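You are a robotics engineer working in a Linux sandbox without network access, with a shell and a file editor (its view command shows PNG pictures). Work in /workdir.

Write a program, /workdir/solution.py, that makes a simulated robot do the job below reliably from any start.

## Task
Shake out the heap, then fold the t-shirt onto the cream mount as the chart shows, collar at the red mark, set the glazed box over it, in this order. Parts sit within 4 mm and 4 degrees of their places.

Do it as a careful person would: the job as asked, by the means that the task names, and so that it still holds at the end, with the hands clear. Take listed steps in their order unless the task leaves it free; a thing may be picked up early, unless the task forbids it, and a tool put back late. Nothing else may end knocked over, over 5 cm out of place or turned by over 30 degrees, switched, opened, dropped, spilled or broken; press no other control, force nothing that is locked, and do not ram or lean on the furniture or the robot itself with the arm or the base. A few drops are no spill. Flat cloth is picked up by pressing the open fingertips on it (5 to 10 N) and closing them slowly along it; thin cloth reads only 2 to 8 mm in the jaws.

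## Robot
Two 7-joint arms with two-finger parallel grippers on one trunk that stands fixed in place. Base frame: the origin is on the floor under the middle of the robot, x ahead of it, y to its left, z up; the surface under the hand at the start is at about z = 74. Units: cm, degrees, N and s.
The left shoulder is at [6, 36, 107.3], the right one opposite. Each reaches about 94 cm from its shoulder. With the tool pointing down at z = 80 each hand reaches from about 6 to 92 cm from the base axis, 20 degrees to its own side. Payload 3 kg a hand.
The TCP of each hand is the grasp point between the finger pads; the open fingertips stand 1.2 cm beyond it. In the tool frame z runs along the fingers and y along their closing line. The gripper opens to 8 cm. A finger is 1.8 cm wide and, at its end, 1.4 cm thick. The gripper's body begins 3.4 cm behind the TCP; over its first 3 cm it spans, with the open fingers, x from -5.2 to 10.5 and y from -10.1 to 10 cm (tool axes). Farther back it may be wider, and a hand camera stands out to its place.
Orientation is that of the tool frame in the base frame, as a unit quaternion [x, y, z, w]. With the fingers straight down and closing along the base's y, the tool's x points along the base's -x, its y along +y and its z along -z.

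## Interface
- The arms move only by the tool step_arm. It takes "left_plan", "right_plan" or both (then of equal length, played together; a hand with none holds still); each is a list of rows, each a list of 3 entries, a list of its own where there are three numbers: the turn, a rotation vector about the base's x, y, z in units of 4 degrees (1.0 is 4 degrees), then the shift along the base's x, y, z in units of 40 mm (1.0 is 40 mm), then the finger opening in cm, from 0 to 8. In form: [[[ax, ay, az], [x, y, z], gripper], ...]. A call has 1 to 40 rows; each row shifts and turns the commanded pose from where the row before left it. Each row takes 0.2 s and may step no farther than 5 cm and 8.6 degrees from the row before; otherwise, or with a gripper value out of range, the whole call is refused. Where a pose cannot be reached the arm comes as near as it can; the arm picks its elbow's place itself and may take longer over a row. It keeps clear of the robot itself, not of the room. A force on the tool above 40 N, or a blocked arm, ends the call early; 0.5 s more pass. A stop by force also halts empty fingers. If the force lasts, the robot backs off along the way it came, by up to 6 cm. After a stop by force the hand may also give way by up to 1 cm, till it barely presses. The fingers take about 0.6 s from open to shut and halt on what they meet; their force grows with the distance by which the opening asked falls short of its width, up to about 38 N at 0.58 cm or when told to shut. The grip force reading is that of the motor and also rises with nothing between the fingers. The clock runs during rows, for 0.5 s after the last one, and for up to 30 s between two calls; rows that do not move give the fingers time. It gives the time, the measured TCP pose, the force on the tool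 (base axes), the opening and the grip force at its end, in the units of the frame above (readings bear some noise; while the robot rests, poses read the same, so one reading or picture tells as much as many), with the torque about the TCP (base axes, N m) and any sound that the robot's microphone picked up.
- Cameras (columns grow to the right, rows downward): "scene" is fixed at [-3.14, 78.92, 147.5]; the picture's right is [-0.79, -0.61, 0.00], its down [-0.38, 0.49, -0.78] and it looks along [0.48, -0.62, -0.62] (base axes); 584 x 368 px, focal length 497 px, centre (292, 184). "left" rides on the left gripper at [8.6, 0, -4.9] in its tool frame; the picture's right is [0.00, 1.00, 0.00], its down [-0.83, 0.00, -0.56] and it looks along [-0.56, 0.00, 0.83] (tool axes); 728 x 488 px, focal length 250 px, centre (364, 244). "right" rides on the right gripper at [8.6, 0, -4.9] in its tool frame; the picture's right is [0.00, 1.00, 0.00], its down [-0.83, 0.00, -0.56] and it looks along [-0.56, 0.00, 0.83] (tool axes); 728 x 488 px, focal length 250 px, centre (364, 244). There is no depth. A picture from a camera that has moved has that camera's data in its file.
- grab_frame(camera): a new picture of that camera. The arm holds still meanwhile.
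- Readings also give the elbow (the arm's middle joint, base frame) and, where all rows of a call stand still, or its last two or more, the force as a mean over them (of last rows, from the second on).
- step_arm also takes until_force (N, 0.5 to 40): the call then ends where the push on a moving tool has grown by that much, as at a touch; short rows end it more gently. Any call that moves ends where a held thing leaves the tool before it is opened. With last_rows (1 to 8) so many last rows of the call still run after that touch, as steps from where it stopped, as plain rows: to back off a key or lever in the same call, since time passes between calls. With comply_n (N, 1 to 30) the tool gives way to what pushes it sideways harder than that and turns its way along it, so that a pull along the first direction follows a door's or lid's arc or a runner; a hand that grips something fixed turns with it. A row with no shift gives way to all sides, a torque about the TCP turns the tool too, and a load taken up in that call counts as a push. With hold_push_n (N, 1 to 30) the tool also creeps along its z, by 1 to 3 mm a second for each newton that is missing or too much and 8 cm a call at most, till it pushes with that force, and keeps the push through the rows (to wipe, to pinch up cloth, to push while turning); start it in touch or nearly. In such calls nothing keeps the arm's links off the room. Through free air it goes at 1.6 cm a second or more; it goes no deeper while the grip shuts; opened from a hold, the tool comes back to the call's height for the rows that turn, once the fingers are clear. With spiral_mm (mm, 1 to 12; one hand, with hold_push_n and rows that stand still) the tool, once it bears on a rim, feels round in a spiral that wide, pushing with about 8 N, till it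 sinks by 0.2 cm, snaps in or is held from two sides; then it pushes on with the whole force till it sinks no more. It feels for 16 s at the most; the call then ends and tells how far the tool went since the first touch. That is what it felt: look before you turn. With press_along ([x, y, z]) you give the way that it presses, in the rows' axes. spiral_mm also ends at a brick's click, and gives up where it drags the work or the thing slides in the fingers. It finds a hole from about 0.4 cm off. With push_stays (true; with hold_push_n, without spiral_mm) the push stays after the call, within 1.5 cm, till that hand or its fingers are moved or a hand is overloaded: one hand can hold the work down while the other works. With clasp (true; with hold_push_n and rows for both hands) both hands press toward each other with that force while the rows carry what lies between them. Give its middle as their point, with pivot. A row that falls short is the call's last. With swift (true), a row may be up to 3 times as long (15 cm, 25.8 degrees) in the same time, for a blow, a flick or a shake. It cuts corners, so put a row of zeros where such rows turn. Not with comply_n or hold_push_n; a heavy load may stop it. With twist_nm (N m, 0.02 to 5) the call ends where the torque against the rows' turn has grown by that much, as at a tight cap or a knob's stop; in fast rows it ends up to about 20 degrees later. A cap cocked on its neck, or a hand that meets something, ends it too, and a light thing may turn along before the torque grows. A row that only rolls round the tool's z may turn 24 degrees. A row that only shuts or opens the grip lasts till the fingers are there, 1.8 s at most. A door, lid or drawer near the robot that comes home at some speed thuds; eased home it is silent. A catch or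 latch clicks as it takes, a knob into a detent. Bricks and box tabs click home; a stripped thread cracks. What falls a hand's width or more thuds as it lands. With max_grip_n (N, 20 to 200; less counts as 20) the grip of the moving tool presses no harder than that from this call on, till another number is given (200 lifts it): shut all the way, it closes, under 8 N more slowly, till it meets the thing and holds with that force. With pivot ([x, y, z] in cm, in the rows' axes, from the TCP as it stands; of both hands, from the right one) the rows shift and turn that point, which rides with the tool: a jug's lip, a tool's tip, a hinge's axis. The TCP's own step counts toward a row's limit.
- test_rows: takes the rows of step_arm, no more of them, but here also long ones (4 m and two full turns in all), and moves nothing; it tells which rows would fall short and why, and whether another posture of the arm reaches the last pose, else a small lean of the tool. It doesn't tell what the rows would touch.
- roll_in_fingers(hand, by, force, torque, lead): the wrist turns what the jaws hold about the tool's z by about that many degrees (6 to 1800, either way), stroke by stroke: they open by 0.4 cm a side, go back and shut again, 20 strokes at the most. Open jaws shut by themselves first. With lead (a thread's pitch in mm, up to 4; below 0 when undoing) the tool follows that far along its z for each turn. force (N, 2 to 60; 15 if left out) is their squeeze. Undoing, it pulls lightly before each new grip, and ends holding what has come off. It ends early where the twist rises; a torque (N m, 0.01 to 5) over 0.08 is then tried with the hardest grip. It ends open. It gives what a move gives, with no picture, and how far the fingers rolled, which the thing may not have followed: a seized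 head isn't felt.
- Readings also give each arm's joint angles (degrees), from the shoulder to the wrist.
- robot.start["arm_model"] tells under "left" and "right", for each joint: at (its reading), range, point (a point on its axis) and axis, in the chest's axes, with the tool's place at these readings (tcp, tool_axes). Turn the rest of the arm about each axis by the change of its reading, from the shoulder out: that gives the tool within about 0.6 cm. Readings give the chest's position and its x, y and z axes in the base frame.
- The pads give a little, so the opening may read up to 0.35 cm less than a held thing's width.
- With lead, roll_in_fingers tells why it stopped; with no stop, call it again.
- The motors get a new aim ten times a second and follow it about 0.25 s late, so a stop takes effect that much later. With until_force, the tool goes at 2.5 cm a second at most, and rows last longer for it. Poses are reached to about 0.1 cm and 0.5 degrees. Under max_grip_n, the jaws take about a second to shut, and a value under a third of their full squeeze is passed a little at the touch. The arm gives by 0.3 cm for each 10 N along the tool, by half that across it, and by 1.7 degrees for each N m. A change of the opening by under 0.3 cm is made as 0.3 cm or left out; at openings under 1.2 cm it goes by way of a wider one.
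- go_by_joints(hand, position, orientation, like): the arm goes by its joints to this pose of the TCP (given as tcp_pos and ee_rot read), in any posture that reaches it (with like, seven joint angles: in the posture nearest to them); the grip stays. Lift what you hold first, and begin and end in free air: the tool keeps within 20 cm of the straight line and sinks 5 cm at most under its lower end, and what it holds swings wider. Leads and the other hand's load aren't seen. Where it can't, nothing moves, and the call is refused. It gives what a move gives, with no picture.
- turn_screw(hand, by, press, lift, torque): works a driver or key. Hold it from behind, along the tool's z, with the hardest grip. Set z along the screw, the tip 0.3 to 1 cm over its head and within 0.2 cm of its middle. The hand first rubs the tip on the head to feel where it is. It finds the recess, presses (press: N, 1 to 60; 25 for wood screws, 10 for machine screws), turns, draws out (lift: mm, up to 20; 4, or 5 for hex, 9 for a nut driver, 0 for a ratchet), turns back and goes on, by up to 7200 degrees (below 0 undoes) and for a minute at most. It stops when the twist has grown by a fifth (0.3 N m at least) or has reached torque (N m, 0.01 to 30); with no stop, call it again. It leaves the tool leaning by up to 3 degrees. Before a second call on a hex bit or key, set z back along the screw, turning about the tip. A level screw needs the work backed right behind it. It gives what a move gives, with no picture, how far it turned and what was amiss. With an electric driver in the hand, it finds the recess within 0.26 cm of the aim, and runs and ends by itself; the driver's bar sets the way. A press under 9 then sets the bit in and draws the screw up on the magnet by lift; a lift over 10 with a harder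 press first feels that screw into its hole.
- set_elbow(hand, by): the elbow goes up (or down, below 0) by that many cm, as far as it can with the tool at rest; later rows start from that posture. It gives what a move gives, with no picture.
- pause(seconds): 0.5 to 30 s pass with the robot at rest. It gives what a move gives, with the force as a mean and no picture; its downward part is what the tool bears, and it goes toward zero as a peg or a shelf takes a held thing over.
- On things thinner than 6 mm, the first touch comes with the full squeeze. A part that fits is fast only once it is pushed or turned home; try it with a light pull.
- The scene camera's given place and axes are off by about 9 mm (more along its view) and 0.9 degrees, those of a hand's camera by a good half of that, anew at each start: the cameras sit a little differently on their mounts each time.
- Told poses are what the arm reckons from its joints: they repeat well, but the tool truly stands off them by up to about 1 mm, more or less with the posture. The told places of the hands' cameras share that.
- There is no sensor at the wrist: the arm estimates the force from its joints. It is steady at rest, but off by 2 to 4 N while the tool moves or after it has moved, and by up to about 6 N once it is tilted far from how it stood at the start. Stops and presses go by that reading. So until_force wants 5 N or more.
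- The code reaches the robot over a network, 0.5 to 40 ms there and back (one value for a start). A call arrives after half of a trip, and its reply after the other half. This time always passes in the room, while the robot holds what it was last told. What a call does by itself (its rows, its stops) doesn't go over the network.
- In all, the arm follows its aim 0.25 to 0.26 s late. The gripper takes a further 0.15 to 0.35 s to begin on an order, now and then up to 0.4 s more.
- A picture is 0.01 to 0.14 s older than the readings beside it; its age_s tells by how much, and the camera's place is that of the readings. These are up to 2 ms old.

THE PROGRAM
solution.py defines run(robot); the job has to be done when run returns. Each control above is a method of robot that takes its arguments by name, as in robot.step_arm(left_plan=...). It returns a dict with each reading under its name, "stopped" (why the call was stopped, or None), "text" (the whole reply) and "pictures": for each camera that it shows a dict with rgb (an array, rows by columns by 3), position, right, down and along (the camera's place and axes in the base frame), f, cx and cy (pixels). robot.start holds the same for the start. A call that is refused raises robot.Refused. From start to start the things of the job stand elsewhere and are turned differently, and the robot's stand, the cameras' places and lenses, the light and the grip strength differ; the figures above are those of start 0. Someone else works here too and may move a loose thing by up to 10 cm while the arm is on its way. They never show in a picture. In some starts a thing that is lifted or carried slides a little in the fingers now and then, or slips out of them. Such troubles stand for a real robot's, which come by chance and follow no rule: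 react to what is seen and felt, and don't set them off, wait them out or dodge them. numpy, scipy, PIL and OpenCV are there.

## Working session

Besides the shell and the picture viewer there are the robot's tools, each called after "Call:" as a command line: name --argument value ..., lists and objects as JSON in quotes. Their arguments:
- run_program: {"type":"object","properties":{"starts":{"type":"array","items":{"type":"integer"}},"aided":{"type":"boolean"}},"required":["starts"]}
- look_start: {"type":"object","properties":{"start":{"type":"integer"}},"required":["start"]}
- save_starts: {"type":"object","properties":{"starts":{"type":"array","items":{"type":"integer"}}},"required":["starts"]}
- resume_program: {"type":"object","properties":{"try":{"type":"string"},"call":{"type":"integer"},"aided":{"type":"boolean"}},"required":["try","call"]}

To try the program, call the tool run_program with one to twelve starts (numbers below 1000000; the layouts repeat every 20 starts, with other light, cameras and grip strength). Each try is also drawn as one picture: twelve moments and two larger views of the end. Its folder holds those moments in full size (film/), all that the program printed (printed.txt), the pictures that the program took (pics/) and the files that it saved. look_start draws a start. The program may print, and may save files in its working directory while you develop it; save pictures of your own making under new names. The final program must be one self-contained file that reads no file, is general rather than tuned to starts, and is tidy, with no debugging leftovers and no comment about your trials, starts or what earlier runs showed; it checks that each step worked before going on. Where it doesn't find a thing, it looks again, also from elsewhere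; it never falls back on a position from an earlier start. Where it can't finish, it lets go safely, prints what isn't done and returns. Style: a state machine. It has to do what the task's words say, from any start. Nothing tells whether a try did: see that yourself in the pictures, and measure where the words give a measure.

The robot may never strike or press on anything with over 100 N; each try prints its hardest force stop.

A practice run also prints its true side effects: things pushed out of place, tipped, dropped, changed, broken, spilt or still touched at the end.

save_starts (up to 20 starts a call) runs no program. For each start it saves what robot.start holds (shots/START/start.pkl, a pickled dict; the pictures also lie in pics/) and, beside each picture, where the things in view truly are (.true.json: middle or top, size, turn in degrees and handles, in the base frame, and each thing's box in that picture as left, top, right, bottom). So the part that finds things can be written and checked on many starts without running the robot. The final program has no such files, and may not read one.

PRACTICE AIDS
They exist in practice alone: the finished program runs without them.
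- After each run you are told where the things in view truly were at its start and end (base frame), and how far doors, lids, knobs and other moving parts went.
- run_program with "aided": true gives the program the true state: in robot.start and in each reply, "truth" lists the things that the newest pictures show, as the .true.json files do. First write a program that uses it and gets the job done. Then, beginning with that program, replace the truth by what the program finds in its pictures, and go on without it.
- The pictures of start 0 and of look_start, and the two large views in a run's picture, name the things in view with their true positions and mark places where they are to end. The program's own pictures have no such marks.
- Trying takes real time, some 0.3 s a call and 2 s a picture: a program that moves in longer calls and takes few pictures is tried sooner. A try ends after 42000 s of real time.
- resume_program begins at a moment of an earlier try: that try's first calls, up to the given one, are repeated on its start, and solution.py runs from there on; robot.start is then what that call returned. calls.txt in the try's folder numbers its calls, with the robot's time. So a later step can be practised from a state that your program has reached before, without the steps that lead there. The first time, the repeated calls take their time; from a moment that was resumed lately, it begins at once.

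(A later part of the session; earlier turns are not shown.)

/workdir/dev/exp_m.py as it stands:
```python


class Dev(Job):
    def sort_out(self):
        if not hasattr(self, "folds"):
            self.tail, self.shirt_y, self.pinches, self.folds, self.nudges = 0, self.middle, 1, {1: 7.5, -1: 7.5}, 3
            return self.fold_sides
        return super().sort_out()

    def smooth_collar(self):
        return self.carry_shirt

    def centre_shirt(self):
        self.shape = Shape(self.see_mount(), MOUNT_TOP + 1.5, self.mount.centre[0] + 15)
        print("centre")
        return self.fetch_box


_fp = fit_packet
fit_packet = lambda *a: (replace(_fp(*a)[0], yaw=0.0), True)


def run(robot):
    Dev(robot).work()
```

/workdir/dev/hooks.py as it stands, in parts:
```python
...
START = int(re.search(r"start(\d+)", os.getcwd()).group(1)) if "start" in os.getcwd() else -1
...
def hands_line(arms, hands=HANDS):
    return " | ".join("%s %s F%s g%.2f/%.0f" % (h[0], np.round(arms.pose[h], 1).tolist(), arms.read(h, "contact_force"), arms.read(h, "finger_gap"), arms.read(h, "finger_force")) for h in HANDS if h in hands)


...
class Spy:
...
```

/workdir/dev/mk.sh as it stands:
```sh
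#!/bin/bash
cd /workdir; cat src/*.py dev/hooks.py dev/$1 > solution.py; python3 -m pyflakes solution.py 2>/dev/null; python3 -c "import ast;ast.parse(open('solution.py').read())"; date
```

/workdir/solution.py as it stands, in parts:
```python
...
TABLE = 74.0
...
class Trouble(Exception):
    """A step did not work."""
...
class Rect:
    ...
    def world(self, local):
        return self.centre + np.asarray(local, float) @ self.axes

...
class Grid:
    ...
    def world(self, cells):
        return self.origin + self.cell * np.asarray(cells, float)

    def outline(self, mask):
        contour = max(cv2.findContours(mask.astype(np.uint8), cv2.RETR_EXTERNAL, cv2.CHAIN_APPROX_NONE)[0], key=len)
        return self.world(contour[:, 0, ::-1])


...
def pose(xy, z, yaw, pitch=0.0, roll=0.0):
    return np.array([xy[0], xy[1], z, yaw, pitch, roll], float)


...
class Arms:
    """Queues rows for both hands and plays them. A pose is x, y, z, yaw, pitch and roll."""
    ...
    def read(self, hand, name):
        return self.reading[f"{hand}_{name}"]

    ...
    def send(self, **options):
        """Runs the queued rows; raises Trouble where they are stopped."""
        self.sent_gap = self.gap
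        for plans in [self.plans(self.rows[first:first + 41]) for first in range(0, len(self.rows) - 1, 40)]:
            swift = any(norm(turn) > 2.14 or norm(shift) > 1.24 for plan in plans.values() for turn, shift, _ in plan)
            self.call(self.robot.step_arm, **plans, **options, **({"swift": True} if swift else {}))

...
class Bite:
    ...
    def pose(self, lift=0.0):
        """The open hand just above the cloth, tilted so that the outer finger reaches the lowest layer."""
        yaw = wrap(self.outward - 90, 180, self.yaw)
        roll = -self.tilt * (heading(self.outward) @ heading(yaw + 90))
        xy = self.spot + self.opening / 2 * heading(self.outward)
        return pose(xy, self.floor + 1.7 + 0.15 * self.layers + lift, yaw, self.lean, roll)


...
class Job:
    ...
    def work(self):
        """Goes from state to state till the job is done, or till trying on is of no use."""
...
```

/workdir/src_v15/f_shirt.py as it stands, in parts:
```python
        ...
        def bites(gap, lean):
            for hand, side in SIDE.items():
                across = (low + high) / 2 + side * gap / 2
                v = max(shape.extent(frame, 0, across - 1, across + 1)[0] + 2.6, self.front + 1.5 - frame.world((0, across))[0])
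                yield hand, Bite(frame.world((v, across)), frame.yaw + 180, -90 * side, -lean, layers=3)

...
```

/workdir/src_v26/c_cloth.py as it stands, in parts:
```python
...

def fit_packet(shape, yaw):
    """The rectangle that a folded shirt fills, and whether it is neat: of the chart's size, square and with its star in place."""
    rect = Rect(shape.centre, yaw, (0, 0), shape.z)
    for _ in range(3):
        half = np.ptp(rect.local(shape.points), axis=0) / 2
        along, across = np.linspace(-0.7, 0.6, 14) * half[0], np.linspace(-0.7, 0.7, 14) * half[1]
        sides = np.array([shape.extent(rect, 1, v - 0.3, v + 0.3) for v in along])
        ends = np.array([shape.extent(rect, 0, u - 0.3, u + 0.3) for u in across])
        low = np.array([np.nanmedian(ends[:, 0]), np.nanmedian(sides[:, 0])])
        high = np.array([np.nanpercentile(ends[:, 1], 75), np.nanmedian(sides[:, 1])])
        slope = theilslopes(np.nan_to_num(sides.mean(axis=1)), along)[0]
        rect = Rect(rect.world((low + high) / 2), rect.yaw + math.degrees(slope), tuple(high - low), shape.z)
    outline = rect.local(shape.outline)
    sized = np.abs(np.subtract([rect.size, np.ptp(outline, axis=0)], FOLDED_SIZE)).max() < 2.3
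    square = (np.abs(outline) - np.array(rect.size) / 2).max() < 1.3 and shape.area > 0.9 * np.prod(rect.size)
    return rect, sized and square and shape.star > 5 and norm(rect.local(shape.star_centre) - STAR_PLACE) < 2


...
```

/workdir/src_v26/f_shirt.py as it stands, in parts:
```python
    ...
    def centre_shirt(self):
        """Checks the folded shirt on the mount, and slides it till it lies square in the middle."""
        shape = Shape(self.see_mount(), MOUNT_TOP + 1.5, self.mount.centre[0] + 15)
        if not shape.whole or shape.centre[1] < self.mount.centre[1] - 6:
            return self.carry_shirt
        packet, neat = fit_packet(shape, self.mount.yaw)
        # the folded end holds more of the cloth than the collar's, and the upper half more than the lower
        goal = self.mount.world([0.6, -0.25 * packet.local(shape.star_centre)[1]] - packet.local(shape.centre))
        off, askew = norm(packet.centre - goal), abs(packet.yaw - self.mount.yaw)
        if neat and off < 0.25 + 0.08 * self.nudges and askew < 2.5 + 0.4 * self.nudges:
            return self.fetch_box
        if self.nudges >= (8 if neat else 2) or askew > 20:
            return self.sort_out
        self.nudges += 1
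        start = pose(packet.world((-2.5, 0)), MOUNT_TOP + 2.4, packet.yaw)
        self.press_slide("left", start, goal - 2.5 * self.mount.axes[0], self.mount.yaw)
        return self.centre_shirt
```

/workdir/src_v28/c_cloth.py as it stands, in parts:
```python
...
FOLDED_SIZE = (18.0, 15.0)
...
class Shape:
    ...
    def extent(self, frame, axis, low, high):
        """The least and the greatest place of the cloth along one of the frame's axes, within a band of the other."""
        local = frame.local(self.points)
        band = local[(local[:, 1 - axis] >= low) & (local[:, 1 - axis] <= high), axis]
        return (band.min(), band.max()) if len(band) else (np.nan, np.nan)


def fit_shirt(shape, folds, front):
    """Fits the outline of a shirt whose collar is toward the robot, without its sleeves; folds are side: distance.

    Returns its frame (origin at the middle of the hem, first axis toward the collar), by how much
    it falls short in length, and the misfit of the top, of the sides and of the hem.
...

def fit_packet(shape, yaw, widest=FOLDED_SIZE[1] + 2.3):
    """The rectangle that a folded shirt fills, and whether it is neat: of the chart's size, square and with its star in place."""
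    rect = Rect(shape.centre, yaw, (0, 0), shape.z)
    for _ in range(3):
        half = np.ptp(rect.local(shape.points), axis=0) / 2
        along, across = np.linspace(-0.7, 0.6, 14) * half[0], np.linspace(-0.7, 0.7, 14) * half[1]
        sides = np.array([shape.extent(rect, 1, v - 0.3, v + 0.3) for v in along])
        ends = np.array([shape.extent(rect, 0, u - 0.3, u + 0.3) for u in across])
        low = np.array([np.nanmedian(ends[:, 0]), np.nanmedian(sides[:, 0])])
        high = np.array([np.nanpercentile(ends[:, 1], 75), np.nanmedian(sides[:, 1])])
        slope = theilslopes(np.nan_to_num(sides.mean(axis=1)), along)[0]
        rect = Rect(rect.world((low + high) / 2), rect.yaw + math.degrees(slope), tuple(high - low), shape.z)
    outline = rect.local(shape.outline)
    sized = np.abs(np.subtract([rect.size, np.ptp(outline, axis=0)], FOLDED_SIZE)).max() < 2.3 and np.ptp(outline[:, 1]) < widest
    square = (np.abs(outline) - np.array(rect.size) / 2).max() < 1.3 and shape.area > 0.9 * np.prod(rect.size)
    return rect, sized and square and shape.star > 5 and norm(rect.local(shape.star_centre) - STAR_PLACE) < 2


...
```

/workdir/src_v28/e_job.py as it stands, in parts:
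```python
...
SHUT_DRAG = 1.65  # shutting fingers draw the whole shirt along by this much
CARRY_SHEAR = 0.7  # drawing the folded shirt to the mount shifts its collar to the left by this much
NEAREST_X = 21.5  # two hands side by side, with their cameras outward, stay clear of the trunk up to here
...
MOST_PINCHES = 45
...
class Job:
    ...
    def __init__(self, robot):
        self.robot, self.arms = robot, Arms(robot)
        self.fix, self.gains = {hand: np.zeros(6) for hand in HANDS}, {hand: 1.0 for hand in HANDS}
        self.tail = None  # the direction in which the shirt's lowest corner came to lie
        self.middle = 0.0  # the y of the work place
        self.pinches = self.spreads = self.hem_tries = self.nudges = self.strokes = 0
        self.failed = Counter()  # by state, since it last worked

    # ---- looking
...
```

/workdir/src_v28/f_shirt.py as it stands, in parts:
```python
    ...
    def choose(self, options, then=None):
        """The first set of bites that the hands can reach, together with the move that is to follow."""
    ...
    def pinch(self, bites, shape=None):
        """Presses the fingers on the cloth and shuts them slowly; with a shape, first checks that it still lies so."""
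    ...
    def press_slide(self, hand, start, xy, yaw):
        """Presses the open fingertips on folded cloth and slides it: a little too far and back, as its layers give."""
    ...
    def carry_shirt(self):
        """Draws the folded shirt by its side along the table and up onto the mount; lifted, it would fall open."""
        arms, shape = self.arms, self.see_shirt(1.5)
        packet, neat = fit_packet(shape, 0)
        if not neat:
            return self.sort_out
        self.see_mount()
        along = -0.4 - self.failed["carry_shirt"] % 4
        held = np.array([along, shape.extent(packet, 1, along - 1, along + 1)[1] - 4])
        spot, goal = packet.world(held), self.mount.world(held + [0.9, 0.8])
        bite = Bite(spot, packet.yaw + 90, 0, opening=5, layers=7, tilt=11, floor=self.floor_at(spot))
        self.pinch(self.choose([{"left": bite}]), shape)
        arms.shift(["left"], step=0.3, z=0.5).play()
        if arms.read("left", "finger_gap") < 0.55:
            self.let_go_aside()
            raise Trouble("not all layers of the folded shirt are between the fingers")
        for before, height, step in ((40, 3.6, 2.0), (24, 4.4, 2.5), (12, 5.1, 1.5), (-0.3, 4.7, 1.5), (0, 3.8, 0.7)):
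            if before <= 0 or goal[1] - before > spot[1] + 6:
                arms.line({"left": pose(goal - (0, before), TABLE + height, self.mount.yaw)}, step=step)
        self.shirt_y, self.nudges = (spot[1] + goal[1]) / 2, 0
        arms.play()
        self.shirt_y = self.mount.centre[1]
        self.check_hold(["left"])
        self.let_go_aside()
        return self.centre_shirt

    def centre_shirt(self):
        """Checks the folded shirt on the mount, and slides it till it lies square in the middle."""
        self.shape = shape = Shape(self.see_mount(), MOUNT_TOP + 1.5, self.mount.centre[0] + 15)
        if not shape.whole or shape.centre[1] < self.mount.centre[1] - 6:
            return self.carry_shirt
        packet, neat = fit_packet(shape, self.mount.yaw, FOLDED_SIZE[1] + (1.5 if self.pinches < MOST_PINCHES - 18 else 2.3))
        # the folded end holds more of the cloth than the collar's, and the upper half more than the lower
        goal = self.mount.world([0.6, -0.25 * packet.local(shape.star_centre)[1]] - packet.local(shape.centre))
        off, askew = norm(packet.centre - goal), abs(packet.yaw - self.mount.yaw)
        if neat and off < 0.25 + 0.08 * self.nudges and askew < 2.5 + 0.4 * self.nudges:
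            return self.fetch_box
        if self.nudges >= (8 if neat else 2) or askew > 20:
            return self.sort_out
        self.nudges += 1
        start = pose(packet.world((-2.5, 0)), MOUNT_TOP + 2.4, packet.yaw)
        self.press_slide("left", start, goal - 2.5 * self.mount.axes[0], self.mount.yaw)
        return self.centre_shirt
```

View /workdir/pics/t.png

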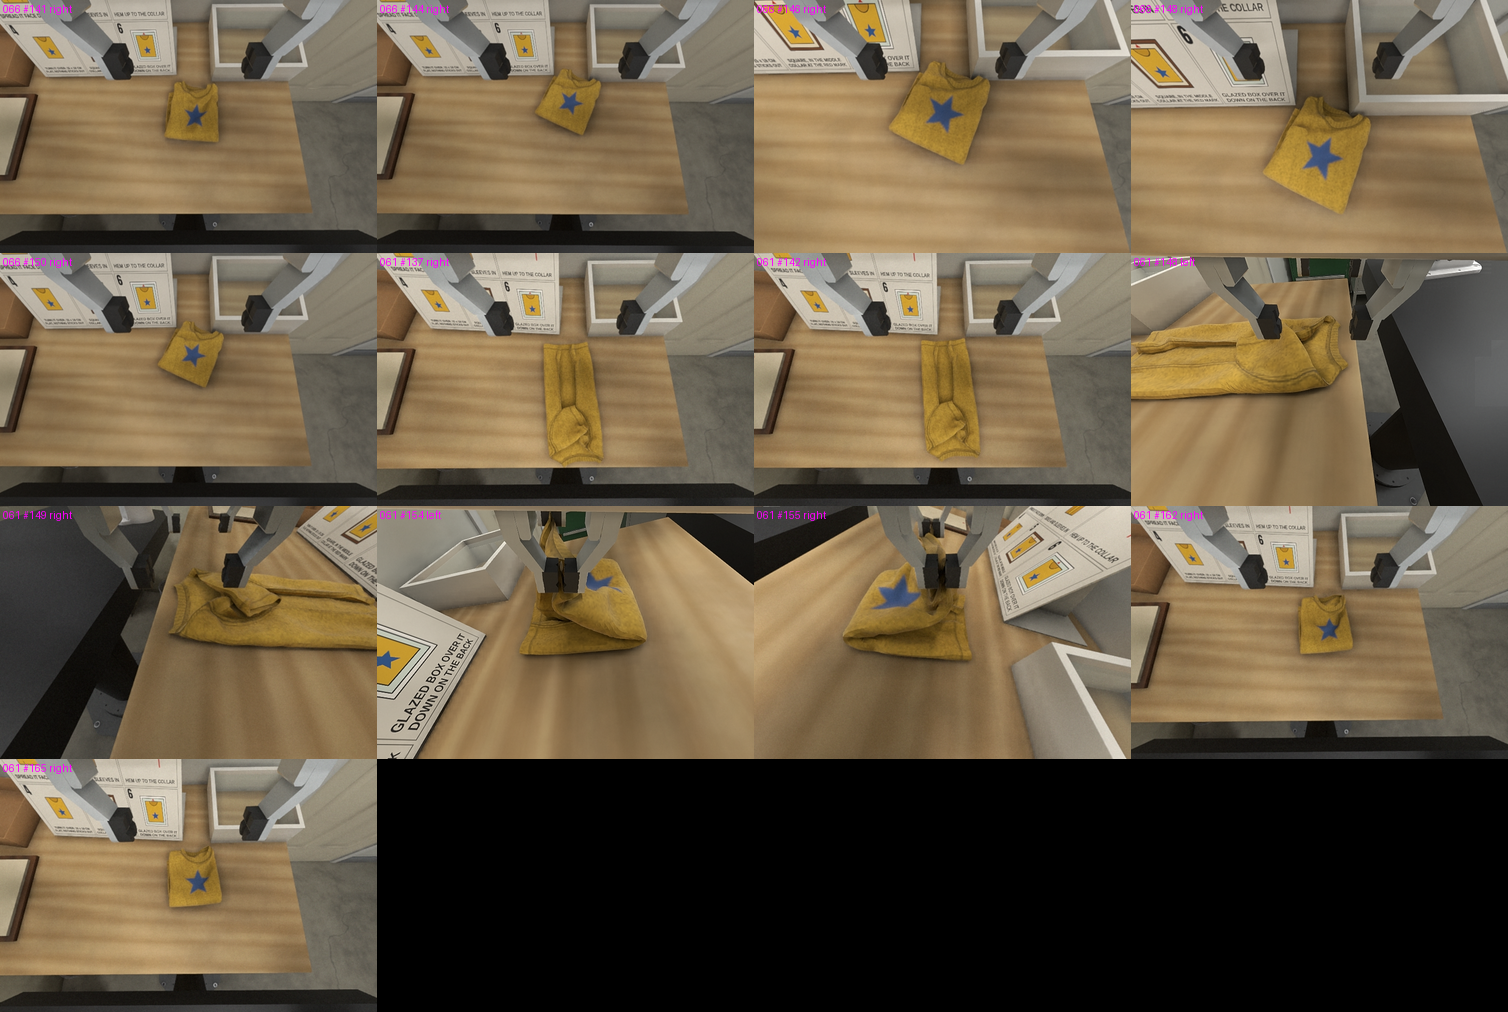

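```bash
cd /workdir; cat dev/hooks.py; python3 - <<'E'
import re
def sub(f, a, b):
    s = open(f).read(); assert s.count(a) == 1, (f, a, s.count(a)); open(f, 'w').write(s.replace(a, b))
sub('src/e_job.py', 'CARRY_SHEAR = 0.7  # drawing the folded shirt to the mount shifts its collar to the left by this much',
    'CARRY_SHEAR = 1.0  # pinching the folded shirt by its left side shifts its collar to the left by this much')
sub('src/c_cloth.py', 'def fit_packet(shape, yaw, widest=FOLDED_SIZE[1] + 2.3):', 'def fit_packet(shape, yaw):')
sub('src/c_cloth.py', ' < 2.3 and np.ptp(outline[:, 1]) < widest\n', ' < 2.3\n')
sub('src/c_cloth.py', '''        return (band.min(), band.max()) if len(band) else (np.nan, np.nan)
''', '''        return (band.min(), band.max()) if len(band) else (np.nan, np.nan)

    def ledge(self, packet):
        """By how much the lower half of a folded shirt shows beside the upper one: as a step in a side, or as added width."""
        sides = np.array([self.extent(packet, 1, v - 0.2, v + 0.2) for v in np.arange(-6, 7.1, 0.5)])
        return max(np.nanmax(np.abs(sides[3:] - sides[:-3])) - 0.2, np.nanmax(sides) - np.nanmin(sides) - FOLDED_SIZE[1])
''')
sub('src/f_shirt.py', '''        packet, neat = fit_packet(shape, self.mount.yaw, FOLDED_SIZE[1] + (1.5 if self.pinches < MOST_PINCHES - 18 else 2.3))
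''', '''        packet, neat = fit_packet(shape, self.mount.yaw)
        neat = neat and (shape.ledge(packet) < 1.5 or self.pinches > MOST_PINCHES - 18)
''')
sub('src/f_shirt.py', '''        self.strokes = 0
        return self.smooth_collar
''', '''        self.strokes = self.nudges = 0
        return self.smooth_collar
''')
sub('src/f_shirt.py', '''        self.pinch(self.choose([{"left": bite}]), shape)
''', '''        if not self.has_room({"left": bite}) and self.nudges < 3:  # first slides it away from the chart, and square
            self.nudges += 1
            self.press_slide("left", pose(packet.world((-2.5, 0)), TABLE + 2.4, packet.yaw), packet.centre - (7, 0), 0)
            return self.carry_shirt
        self.pinch(self.choose([{"left": bite}]), shape)
''')
E
cat > dev/exp_e.py <<'E'


import functools
DROPS = [[15], [23], [20], [24], [28], [30], [32], [38], [18], [26], [43], [35]][START % 12]
FORCE = {"refold": START % 3 == 0, "room": START % 3 == 1}
_pob = Arms.play_or_back_out


def dropping(self, hand):
    if not DROPS:
        return _pob(self, hand)
    r = DROPS.pop(0)
    self.rows = [(p, {**g, hand: 4.0} if i >= r - 2 else g) for i, (p, g) in enumerate(self.rows[:r + 2])]
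    self.gap = self.rows[-1][1]
    self.send()
    raise Trouble("dropped at %d" % r)


Arms.play_or_back_out = dropping


class Dev(Job):
    def has_room(self, bites):
        if FORCE["room"] and list(bites) == ["left"] and bites["left"].layers == 7:
            FORCE["room"] = False
            print("[no room]", end=" ")
            return False
        return super().has_room(bites)

    def centre_shirt(self):
        nxt = super().centre_shirt()
        if nxt.__name__ in ("fetch_box", "sort_out"):
            print("[ledge %.1f n%d %s]" % (self.shape.ledge(fit_packet(self.shape, self.mount.yaw)[0]), self.nudges, nxt.__name__[:5]), end=" ")
        if nxt.__name__ == "fetch_box" and FORCE["refold"]:
            FORCE["refold"] = False
            print("[refold]", end=" ")
            return self.sort_out
        return nxt

    def check_box(self):
        nxt = super().check_box()
        m = self.mount.centre
        print("[chk %.1f %.1f y%.0f t%.0f,%.0f %s]" % (*(self.box.centre - m), self.box.yaw, *np.degrees(self.box.slope), nxt and nxt.__name__[:5]), end=" ")
        return nxt


def staged(name):
    plain = getattr(Dev, name)

    @functools.wraps(plain)
    def state(self):
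        self.robot.log.write("STATE %s\n" % name)
        try:
            nxt = plain(self)
        except Trouble as e:
            print("#%d" % self.robot.calls, end=" ")
            self.robot.log.write("TROUBLE %s %s\n" % (e, hands_line(self.arms)))
            raise Trouble(str(e)[:75])
        return nxt
    setattr(Dev, name, state)


for _n in "survey park_box sort_out shake_out spread lay_by_hem turn_over fold_sides slide_strip fold_top smooth_collar carry_shirt centre_shirt fetch_box set_box clear_box check_box".split():
    staged(_n)


def run(robot):
    Dev(Spy(robot)).work()
E
cat src/*.py dev/exp_m.py > solution.py; cd dev; STRIP=1 FLAT=2 timeout 500 python3 mflat.py 3,180,1 2>&1 | tail -8
```

```text
# ================================================================ development hooks
import os, re, time
START = int(re.search(r"start(\d+)", os.getcwd()).group(1)) if "start" in os.getcwd() else -1
T0 = time.time()
TRUTH = {}


def truth(name):
    return next((t for n, t in TRUTH.items() if name in n), None)


def say(job, *a):
    print("t=%.1f w=%d" % (job.arms.reading["time"], time.time() - T0), *a, flush=True)


def hands_line(arms, hands=HANDS):
    return " | ".join("%s %s F%s g%.2f/%.0f" % (h[0], np.round(arms.pose[h], 1).tolist(), arms.read(h, "contact_force"), arms.read(h, "finger_gap"), arms.read(h, "finger_force")) for h in HANDS if h in hands)


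def eout(r, h):
    w = np.array(r[h + "_tcp_pos"]) - Rot.from_quat(r[h + "_ee_rot"]).apply([0, 0, 20.7]) - SHOULDER[h]
    return SIDE[h] * (np.array(r[h + "_elbow"]) - SHOULDER[h])[:2] @ heading(angle_of(w) + 90)


class Spy:
    def __init__(self, robot):
        self.robot, self.start, self.Refused, self.calls = robot, robot.start, robot.Refused, 0
        self.log = open("log.txt", "w")
        for t in robot.start.get("truth") or []:
            TRUTH[t["name"]] = t

    def __getattr__(self, name):
        def call(**kw):
            self.calls += 1
            r = getattr(self.robot, name)(**kw)
            for t in r.get("truth") or []:
                TRUTH[t["name"]] = t
            if name == "grab_frame":
                self.log.write("%d frame %s %s\n" % (self.calls, kw["camera"], [{k: v for k, v in t.items() if k in ("centre", "yaw", "tilt", "own_corners", "neck", "lies_open", "top_z", "corners")} for t in r.get("truth") or [] if "chart" not in t["name"] and "tray" not in t["name"] and "back" not in t["name"]]))
            elif name == "test_rows":
                self.log.write("%d test %s\n" % (self.calls, r["text"][:300]))
            else:
                notes = [l for l in r["text"].split("\n") if not re.match(r"(time|left_|right_|chest|left joints allow|right joints allow|head pan)", l)]
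                self.log.write("%d t=%.1f w=%d n=%d %s %s %s\n" % (self.calls, r["time"], time.time() - T0, len(kw.get("left_plan") or kw.get("right_plan") or []), [k for k in kw if "plan" not in k], " | ".join("%s %s F%s M%s g%.2f/%.0f J%s E%.0f" % (h[0], r[h + "_tcp_pos"], r[h + "_contact_force"], r[h + "_moment"], r[h + "_finger_gap"], r[h + "_finger_force"], np.round(r[h + "_joint angles"]).astype(int).tolist(), eout(r, h)) for h in HANDS if h + "_plan" in kw or kw.get("hand") == h), notes or ""))
            self.log.flush()
            return r
        return call
      MOCK 52 left hits table/wall [44.9  8.8 75.3]
centre
centre
Done: the folded shirt lies on the mount, under the box.
== mock 3 sim 197 s, awake 23 s, real 10 s, calls 120 [44.04, 58.68, 78.53] -90.1 [44.  58.5 75. ]
```

```bash
cd /workdir; bash dev/mk.sh exp_e.py
```

```text
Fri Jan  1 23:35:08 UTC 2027
```

Call:
run_program --starts '[1212,1213,1214,1215,1216,1217,1218,1219,1220,1221,1222,1223]' --aided true

```text
start 1212: the program ran to its end; ended at 1133 s after 487 calls; force stops 0; side effects: none; picture: runs/030_start1212/film.png
truly, at the start (base frame, cm): baby t-shirt middle [50.0, 25.1, 77.1], its own corners (two of the hem, then the upper outer ends) [[53.2, 27.3, 74.1], [55.0, 20.4, 74.1], [53.9, 18.9, 74.1], [43.6, 29.9, 74.1]], the middle of its top edge [49.7, 20.8, 77.8], 21% lying open; glazed box middle [48.2, -10.9, 77.5], turned 93.0 degrees; cream mount middle [49.0, 58.5, 75.0], turned -90.0 degrees; box frame back middle [49.0, 58.5, 74.4], turned -90.0 degrees; folding chart middle [76.2, 19.3, 87.3], turned -87.0 degrees
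truly, at the end (base frame, cm): baby t-shirt middle [49.2, 58.5, 76.7], its own corners (two of the hem, then the upper outer ends) [[55.6, 60.9, 76.2], [55.8, 54.4, 76.3], [52.3, 58.4, 76.0], [51.3, 54.3, 76.8]], the middle of its top edge [57.5, 57.7, 75.7], 28% lying open; glazed box middle [48.9, 58.6, 78.4], turned 90.0 degrees; cream mount middle [49.0, 58.5, 75.0], turned -90.0 degrees; box frame back middle [48.9, 58.5, 74.4], turned -90.0 degrees; card tray middle [77.1, 58.7, 76.7], turned 87.0 degrees; folding chart middle [76.2, 19.3, 87.3], turned -87.0 degrees
[ledge 0.3 n1 fetch] [refold] [ledge 0.6 n1 fetch] #454 set_box: dropped at 15
[chk -3.2 -27.3 y1 t-0,-0 set_b] [chk -0.1 0.1 y-1 t-0,-0 None] Done: the folded shirt lies on the mount, under the box.

start 1213: the program ran to its end; ended at 443 s after 217 calls; force stops 0; side effects: none; picture: runs/030_start1213/film.png
truly, at the start (base frame, cm): baby t-shirt middle [54.9, 26.0, 77.2], its own corners (two of the hem, then the upper outer ends) [[59.8, 29.3, 74.2], [55.7, 28.4, 74.2], [46.9, 31.5, 74.5], [58.1, 17.3, 74.1]], the middle of its top edge [46.6, 21.5, 75.0], 24% lying open; glazed box middle [53.2, -1.1, 77.5], turned 67.0 degrees; cream mount middle [54.0, 58.5, 75.0], turned -90.0 degrees; box frame back middle [54.0, 58.5, 74.4], turned -90.0 degrees
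truly, at the end (base frame, cm): baby t-shirt middle [54.1, 58.8, 76.6], its own corners (two of the hem, then the upper outer ends) [[59.9, 62.0, 76.4], [59.9, 55.7, 76.2], [56.6, 63.9, 77.0], [58.9, 57.8, 76.1]], the middle of its top edge [63.2, 58.3, 75.7], 29% lying open; glazed box middle [53.9, 58.7, 78.4], turned 90.0 degrees; cream mount middle [54.0, 58.5, 75.0], turned -90.0 degrees; box frame back middle [54.0, 58.5, 74.4], turned -90.0 degrees; card tray middle [82.1, 59.4, 76.7], turned 89.0 degrees; folding chart middle [81.9, 22.3, 87.3], turned -86.0 degrees
[no room] [ledge 0.2 n1 fetch] #172 set_box: dropped at 23
[chk 3.1 -9.2 y-9 t-2,6 clear] [ledge 0.2 n0 fetch] [chk -0.0 0.1 y-0 t-0,0 None] Done: the folded shirt lies on the mount, under the box.

start 1214: the program ran to its end; ended at 648 s after 315 calls; force stops 0; side effects: none; picture: runs/030_start1214/film.png
truly, at the start (base frame, cm): baby t-shirt middle [50.0, 30.0, 77.1], its own corners (two of the hem, then the upper outer ends) [[46.8, 27.7, 74.1], [45.0, 34.7, 74.1], [46.1, 36.1, 74.1], [56.4, 25.1, 74.1]], the middle of its top edge [50.3, 34.2, 77.8], 21% lying open; glazed box middle [50.3, 1.8, 77.5], turned -5.0 degrees; cream mount middle [49.0, 63.5, 75.0], turned -90.0 degrees; box frame back middle [49.0, 63.5, 74.4], turned -90.0 degrees
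truly, at the end (base frame, cm): baby t-shirt middle [48.8, 63.3, 76.7], its own corners (two of the hem, then the upper outer ends) [[54.4, 66.9, 76.4], [54.4, 62.5, 76.2], [53.0, 66.4, 76.6], [50.9, 58.2, 77.2]], the middle of its top edge [57.7, 65.1, 75.9], 28% lying open; glazed box middle [49.0, 63.8, 78.4], turned -90.0 degrees; cream mount middle [49.0, 63.6, 75.0], turned -90.0 degrees; box frame back middle [49.0, 63.6, 74.4], turned -90.0 degrees; folding chart middle [75.3, 31.3, 87.3], turned -94.0 degrees; card tray middle [76.5, 72.1, 76.7], turned 89.0 degrees
[ledge 0.0 n1 fetch] #231 set_box: dropped at 20
[chk 2.0 -18.1 y-6 t0,5 clear] [ledge 0.2 n1 fetch] #269 set_box: stopped in row 34 (left hand): the held thing left the tool; the commanded 
[chk -1.1 1.2 y-1 t1,-1 clear] [ledge 0.2 n0 fetch] [chk 0.0 0.1 y0 t0,-0 None] Done: the folded shirt lies on the mount, under the box.

start 1215: the program ran to its end; ended at 1250 s after 560 calls; force stops 1, the hardest at 54 N; side effects: none; picture: runs/030_start1215/film.png
truly, at the start (base frame, cm): baby t-shirt middle [44.9, 25.0, 77.1], its own corners (two of the hem, then the upper outer ends) [[41.8, 22.7, 74.1], [40.0, 29.7, 74.1], [41.0, 31.2, 74.1], [51.4, 20.1, 74.1]], the middle of its top edge [45.3, 29.3, 77.8], 21% lying open; glazed box middle [46.9, -6.5, 77.5], turned -98.0 degrees; folding chart middle [73.5, 25.0, 87.3], turned -90.0 degrees; cream mount middle [44.0, 58.5, 75.0], turned -90.0 degrees; box frame back middle [44.0, 58.5, 74.4], turned -90.0 degrees
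truly, at the end (base frame, cm): baby t-shirt middle [44.1, 58.5, 76.8], its own corners (two of the hem, then the upper outer ends) [[49.9, 62.1, 76.4], [48.7, 58.2, 76.2], [43.4, 61.5, 77.0], [48.8, 57.8, 76.5]], the middle of its top edge [53.1, 58.6, 75.9], 27% lying open; glazed box middle [43.8, 58.7, 78.4], turned -90.0 degrees; cream mount middle [43.9, 58.5, 75.0], turned -90.0 degrees; box frame back middle [43.9, 58.5, 74.4], turned -90.0 degrees; card tray middle [71.0, 69.0, 76.7], turned 91.0 degrees; folding chart middle [73.5, 25.0, 87.3], turned -90.0 degrees
[ledge 0.2 n0 fetch] [refold] #243 fold_sides: stopped in row 2 (left hand): the force on the tool passed its limit at 54 
[ledge 1.8 n2 sort_] [ledge 0.4 n1 fetch] #516 set_box: dropped at 24
[chk -3.2 -19.6 y2 t-0,4 clear] [ledge 0.4 n0 fetch] [chk -0.0 0.1 y-0 t-0,0 None] Done: the folded shirt lies on the mount, under the box.

start 1216: the program ran to its end; ended at 470 s after 288 calls; force stops 0; side effects: none; picture: runs/030_start1216/film.png
truly, at the start (base frame, cm): baby t-shirt middle [44.9, 36.0, 77.2], its own corners (two of the hem, then the upper outer ends) [[49.8, 39.3, 74.2], [45.7, 38.4, 74.2], [36.9, 41.5, 74.5], [48.1, 27.3, 74.1]], the middle of its top edge [36.6, 31.5, 75.0], 24% lying open; glazed box middle [47.3, 9.8, 77.5], turned 95.0 degrees; cream mount middle [44.0, 68.5, 75.0], turned -90.0 degrees; box frame back middle [44.0, 68.5, 74.4], turned -90.0 degrees
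truly, at the end (base frame, cm): baby t-shirt middle [43.9, 68.3, 76.9], its own corners (two of the hem, then the upper outer ends) [[49.6, 70.3, 76.5], [49.6, 66.0, 76.1], [42.2, 66.0, 76.6], [47.7, 64.6, 78.0]], the middle of its top edge [52.9, 67.5, 75.7], 26% lying open; glazed box middle [48.4, 48.4, 84.9], turned -96.0 degrees; folding chart middle [73.1, 35.3, 87.3], turned -89.0 degrees; cream mount middle [44.0, 68.5, 75.0], turned -90.0 degrees; box frame back middle [44.0, 68.5, 74.4], turned -90.0 degrees
[no room] [ledge 0.2 n0 fetch] #172 set_box: dropped at 28
#186 check_box: the views of the box do not agree
#197 check_box: the views of the box do not agree
#208 check_box: the views of the box do not agree
#219 check_box: the views of the box do not agree
#230 check_box: the views of the box do not agree
#241 check_box: the views of the box do not agree
#252 check_box: the views of the box do not agree
#263 check_box: the views of the box do not agree
#274 check_box: the views of the box do not agree
#285 check_box: the views of the box do not agree
Not done: the box is not set over the shirt.

start 1217: the program ran to its end; ended at 586 s after 297 calls; force stops 0; side effects: none; picture: runs/030_start1217/film.png
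truly, at the start (base frame, cm): baby t-shirt middle [45.0, 25.1, 77.1], its own corners (two of the hem, then the upper outer ends) [[48.2, 27.3, 74.1], [50.0, 20.4, 74.1], [48.9, 18.9, 74.1], [38.6, 29.9, 74.1]], the middle of its top edge [44.7, 20.8, 77.8], 21% lying open; glazed box middle [40.1, 1.5, 77.5], turned -17.0 degrees; folding chart middle [69.1, 21.1, 87.3], turned -91.0 degrees; cream mount middle [44.0, 58.5, 75.0], turned -90.0 degrees; box frame back middle [44.0, 58.5, 74.4], turned -90.0 degrees
truly, at the end (base frame, cm): baby t-shirt middle [43.9, 58.3, 76.7], its own corners (two of the hem, then the upper outer ends) [[48.1, 62.7, 76.5], [47.9, 56.3, 76.4], [47.4, 61.9, 77.1], [46.9, 53.7, 77.0]], the middle of its top edge [53.9, 59.1, 75.7], 30% lying open; glazed box middle [43.9, 58.6, 78.4], turned -90.0 degrees; cream mount middle [44.0, 58.5, 75.0], turned -90.0 degrees; box frame back middle [44.0, 58.5, 74.4], turned -90.0 degrees; card tray middle [72.9, 62.0, 76.7], turned 86.0 degrees; folding chart middle [69.3, 21.0, 87.3], turned -92.0 degrees
#118 sort_out: stopped in row 1 (left hand): the arm was blocked (arm near the other arm);
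[ledge 0.4 n1 fetch] #229 set_box: dropped at 30
[chk 4.2 -2.9 y-2 t-3,3 clear] [ledge 0.4 n1 fetch] #264 set_box: the box is no longer where it was seen
[chk -5.0 -55.9 y1 t-0,-0 set_b] [chk -0.1 0.1 y0 t0,-0 None] Done: the folded shirt lies on the mount, under the box.

start 1218: the program ran to its end; ended at 1561 s after 683 calls; force stops 0; side effects: none; picture: runs/030_start1218/film.png
truly, at the start (base frame, cm): baby t-shirt middle [50.1, 29.0, 77.2], its own corners (two of the hem, then the upper outer ends) [[45.2, 25.8, 74.2], [49.3, 26.6, 74.2], [58.1, 23.6, 74.5], [46.9, 37.7, 74.1]], the middle of its top edge [58.4, 33.6, 75.0], 24% lying open; glazed box middle [49.0, -3.8, 77.5], turned 32.0 degrees; cream mount middle [49.0, 63.5, 75.0], turned -90.0 degrees; box frame back middle [49.0, 63.5, 74.4], turned -90.0 degrees; folding chart middle [76.6, 31.1, 87.3], turned -89.0 degrees
truly, at the end (base frame, cm): baby t-shirt middle [49.6, 58.8, 76.6], its own corners (two of the hem, then the upper outer ends) [[55.2, 60.9, 76.3], [54.5, 55.9, 76.4], [53.5, 62.4, 76.9], [51.5, 54.6, 76.6]], the middle of its top edge [59.3, 58.4, 75.7], 29% lying open; glazed box middle [49.7, 59.1, 78.4], turned -94.0 degrees; cream mount middle [49.8, 58.9, 75.0], turned -94.0 degrees; box frame back middle [49.7, 58.9, 74.4], turned -94.0 degrees; folding chart middle [76.6, 31.1, 87.3], turned -89.0 degrees; card tray middle [76.3, 68.6, 76.7], turned 88.0 degrees
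[ledge 1.0 n1 fetch] [refold] [ledge 2.5 n0 sort_] [ledge 0.8 n1 fetch] #616 set_box: the box is no longer where it was seen
[chk 1.4 -69.8 y-1 t-0,-0 set_b] #638 set_box: dropped at 32
[chk -1.2 2.4 y-5 t1,-2 clear] [ledge 0.7 n0 fetch] [chk 0.0 0.2 y-5 t0,-0 None] Done: the folded shirt lies on the mount, under the box.

start 1219: the program ran to its end; ended at 465 s after 214 calls; force stops 0; side effects: none; picture: runs/030_start1219/film.png
truly, at the start (base frame, cm): baby t-shirt middle [49.9, 25.0, 77.1], its own corners (two of the hem, then the upper outer ends) [[46.8, 22.7, 74.1], [45.0, 29.7, 74.1], [46.0, 31.2, 74.1], [56.4, 20.1, 74.1]], the middle of its top edge [50.3, 29.3, 77.8], 21% lying open; glazed box middle [48.9, -4.9, 77.5], turned -125.0 degrees; folding chart middle [77.4, 26.0, 87.3], turned -88.0 degrees; cream mount middle [49.0, 58.5, 75.0], turned -90.0 degrees; box frame back middle [49.0, 58.5, 74.4], turned -90.0 degrees
truly, at the end (base frame, cm): baby t-shirt middle [49.0, 58.2, 76.7], its own corners (two of the hem, then the upper outer ends) [[54.9, 60.6, 76.2], [55.3, 55.8, 76.8], [50.1, 60.5, 76.2], [50.5, 52.9, 76.8]], the middle of its top edge [58.4, 59.2, 75.7], 28% lying open; glazed box middle [48.8, 58.8, 78.4], turned 90.0 degrees; cream mount middle [49.0, 58.6, 75.0], turned -90.0 degrees; box frame back middle [49.0, 58.5, 74.4], turned -90.0 degrees; card tray middle [75.1, 64.8, 76.7], turned 95.0 degrees; folding chart middle [77.4, 26.0, 87.3], turned -88.0 degrees
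[no room] [ledge 1.2 n1 fetch] #202 set_box: dropped at 38
[chk -0.1 0.2 y-0 t-1,0 None] Done: the folded shirt lies on the mount, under the box.

start 1220: the program ran to its end; ended at 1110 s after 520 calls; force stops 0; side effects: none; picture: runs/030_start1220/film.png
truly, at the start (base frame, cm): baby t-shirt middle [44.9, 25.0, 77.1], its own corners (two of the hem, then the upper outer ends) [[41.8, 22.7, 74.1], [40.0, 29.7, 74.1], [41.0, 31.2, 74.1], [51.4, 20.1, 74.1]], the middle of its top edge [45.3, 29.3, 77.8], 21% lying open; glazed box middle [49.3, -11.6, 77.5], turned -11.0 degrees; cream mount middle [44.0, 58.5, 75.0], turned -90.0 degrees; box frame back middle [44.0, 58.5, 74.4], turned -90.0 degrees; folding chart middle [68.3, 25.2, 87.3], turned -90.0 degrees; card tray middle [69.6, 70.5, 76.7], turned 88.0 degrees
truly, at the end (base frame, cm): baby t-shirt middle [45.1, 57.1, 76.7], its own corners (two of the hem, then the upper outer ends) [[51.3, 59.5, 76.6], [50.4, 54.4, 76.6], [48.0, 59.2, 76.8], [47.0, 53.4, 76.4]], the middle of its top edge [54.2, 56.7, 75.7], 29% lying open; glazed box middle [44.0, 58.8, 78.4], turned -90.0 degrees; cream mount middle [44.2, 58.6, 75.0], turned -90.0 degrees; box frame back middle [44.2, 58.6, 74.4], turned -90.0 degrees; folding chart middle [68.3, 25.2, 87.3], turned -90.0 degrees; card tray middle [69.6, 70.5, 76.7], turned 88.0 degrees
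#173 carry_shirt: not all layers of the folded shirt are between the fingers
#187 carry_shirt: not all layers of the folded shirt are between the fingers
#201 carry_shirt: not all layers of the folded shirt are between the fingers
#215 carry_shirt: not all layers of the folded shirt are between the fingers
[ledge 0.8 n1 fetch] #487 set_box: dropped at 18
[chk -3.3 -27.4 y1 t0,-0 set_b] [chk 0.0 0.3 y0 t0,-0 None] Done: the folded shirt lies on the mount, under the box.

start 1221: the program ran to its end; ended at 989 s after 522 calls; force stops 0; side effects: none; picture: runs/030_start1221/film.png
truly, at the start (base frame, cm): baby t-shirt middle [44.9, 26.0, 77.2], its own corners (two of the hem, then the upper outer ends) [[49.8, 29.2, 74.2], [45.7, 28.4, 74.2], [36.9, 31.4, 74.5], [48.1, 17.3, 74.1]], the middle of its top edge [36.6, 21.4, 75.0], 24% lying open; glazed box middle [43.1, -3.3, 77.5], turned -22.0 degrees; cream mount middle [44.0, 58.5, 75.0], turned -90.0 degrees; box frame back middle [44.0, 58.5, 74.4], turned -90.0 degrees; folding chart middle [72.2, 22.2, 87.3], turned -93.0 degrees
truly, at the end (base frame, cm): baby t-shirt middle [43.8, 58.9, 76.9], its own corners (two of the hem, then the upper outer ends) [[49.9, 61.1, 76.4], [49.1, 58.1, 76.3], [45.6, 63.7, 77.6], [41.1, 64.6, 76.9]], the middle of its top edge [52.4, 58.7, 75.6], 25% lying open; glazed box middle [42.4, 37.3, 84.9], turned 92.0 degrees; cream mount middle [44.0, 58.5, 75.0], turned -90.0 degrees; box frame back middle [44.0, 58.5, 74.4], turned -90.0 degrees; card tray middle [71.7, 63.0, 76.7], turned 82.0 degrees; folding chart middle [72.2, 22.2, 87.3], turned -93.0 degrees
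[ledge 1.1 n1 fetch] [refold] [ledge 0.8 n0 fetch] #390 set_box: dropped at 26
#402 check_box: the views of the box do not agree
#415 check_box: the views of the box do not agree
#428 check_box: the views of the box do not agree
#441 check_box: the views of the box do not agree
#454 check_box: the views of the box do not agree
#467 check_box: the views of the box do not agree
#480 check_box: the views of the box do not agree
#493 check_box: the views of the box do not agree
#506 check_box: the views of the box do not agree
#519 check_box: the views of the box do not agree
Not done: the box is not set over the shirt.

start 1222: the program ran to its end; ended at 430 s after 212 calls; force stops 0; side effects: none; picture: runs/030_start1222/film.png
truly, at the start (base frame, cm): baby t-shirt middle [49.9, 31.0, 77.2], its own corners (two of the hem, then the upper outer ends) [[54.8, 34.2, 74.2], [50.7, 33.4, 74.2], [41.9, 36.4, 74.5], [53.1, 22.3, 74.1]], the middle of its top edge [41.6, 26.4, 75.0], 24% lying open; glazed box middle [42.8, -3.2, 77.5], turned -12.0 degrees; cream mount middle [49.0, 63.5, 75.0], turned -90.0 degrees; box frame back middle [49.0, 63.5, 74.4], turned -90.0 degrees; folding chart middle [73.3, 26.8, 87.3], turned -89.0 degrees
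truly, at the end (base frame, cm): baby t-shirt middle [49.2, 63.3, 76.7], its own corners (two of the hem, then the upper outer ends) [[55.1, 66.0, 76.3], [55.2, 60.4, 76.8], [51.7, 64.0, 76.2], [50.2, 58.7, 76.8]], the middle of its top edge [58.3, 63.1, 75.7], 28% lying open; glazed box middle [49.0, 63.5, 78.4], turned -90.0 degrees; cream mount middle [49.0, 63.5, 75.0], turned -90.0 degrees; box frame back middle [49.0, 63.5, 74.4], turned -90.0 degrees; card tray middle [76.8, 66.5, 76.7], turned 89.0 degrees; folding chart middle [73.3, 26.8, 87.3], turned -89.0 degrees
[no room] [ledge 1.1 n1 fetch] #200 set_box: dropped at 43
[chk 0.0 -0.1 y0 t-0,-0 None] Done: the folded shirt lies on the mount, under the box.

start 1223: the program ran to its end; ended at 492 s after 238 calls; force stops 0; side effects: none; picture: runs/030_start1223/film.png
truly, at the start (base frame, cm): baby t-shirt middle [45.0, 25.0, 77.1], its own corners (two of the hem, then the upper outer ends) [[41.8, 22.7, 74.1], [40.0, 29.7, 74.1], [41.1, 31.1, 74.1], [51.4, 20.1, 74.1]], the middle of its top edge [45.3, 29.2, 77.8], 21% lying open; glazed box middle [43.7, 0.5, 77.5], turned -110.0 degrees; cream mount middle [44.0, 58.5, 75.0], turned -90.0 degrees; box frame back middle [44.0, 58.5, 74.4], turned -90.0 degrees; folding chart middle [71.1, 21.0, 87.3], turned -91.0 degrees; card tray middle [70.3, 62.4, 76.7], turned 85.0 degrees
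truly, at the end (base frame, cm): baby t-shirt middle [43.9, 58.9, 76.8], its own corners (two of the hem, then the upper outer ends) [[50.1, 60.9, 76.6], [48.4, 56.5, 76.5], [46.5, 63.4, 77.4], [44.0, 60.9, 76.3]], the middle of its top edge [53.0, 60.0, 75.8], 27% lying open; glazed box middle [44.0, 59.0, 78.4], turned -90.0 degrees; cream mount middle [43.9, 58.8, 75.0], turned -90.0 degrees; box frame back middle [43.9, 58.8, 74.4], turned -90.0 degrees; card tray middle [70.3, 62.4, 76.7], turned 85.0 degrees; folding chart middle [71.1, 21.0, 87.3], turned -91.0 degrees
[ledge 0.3 n1 fetch] #193 set_box: dropped at 35
[chk 0.0 0.6 y-1 t0,-2 clear] [ledge 0.4 n0 fetch] [chk -0.1 0.1 y-0 t0,-0 None] Done: the folded shirt lies on the mount, under the box.
```

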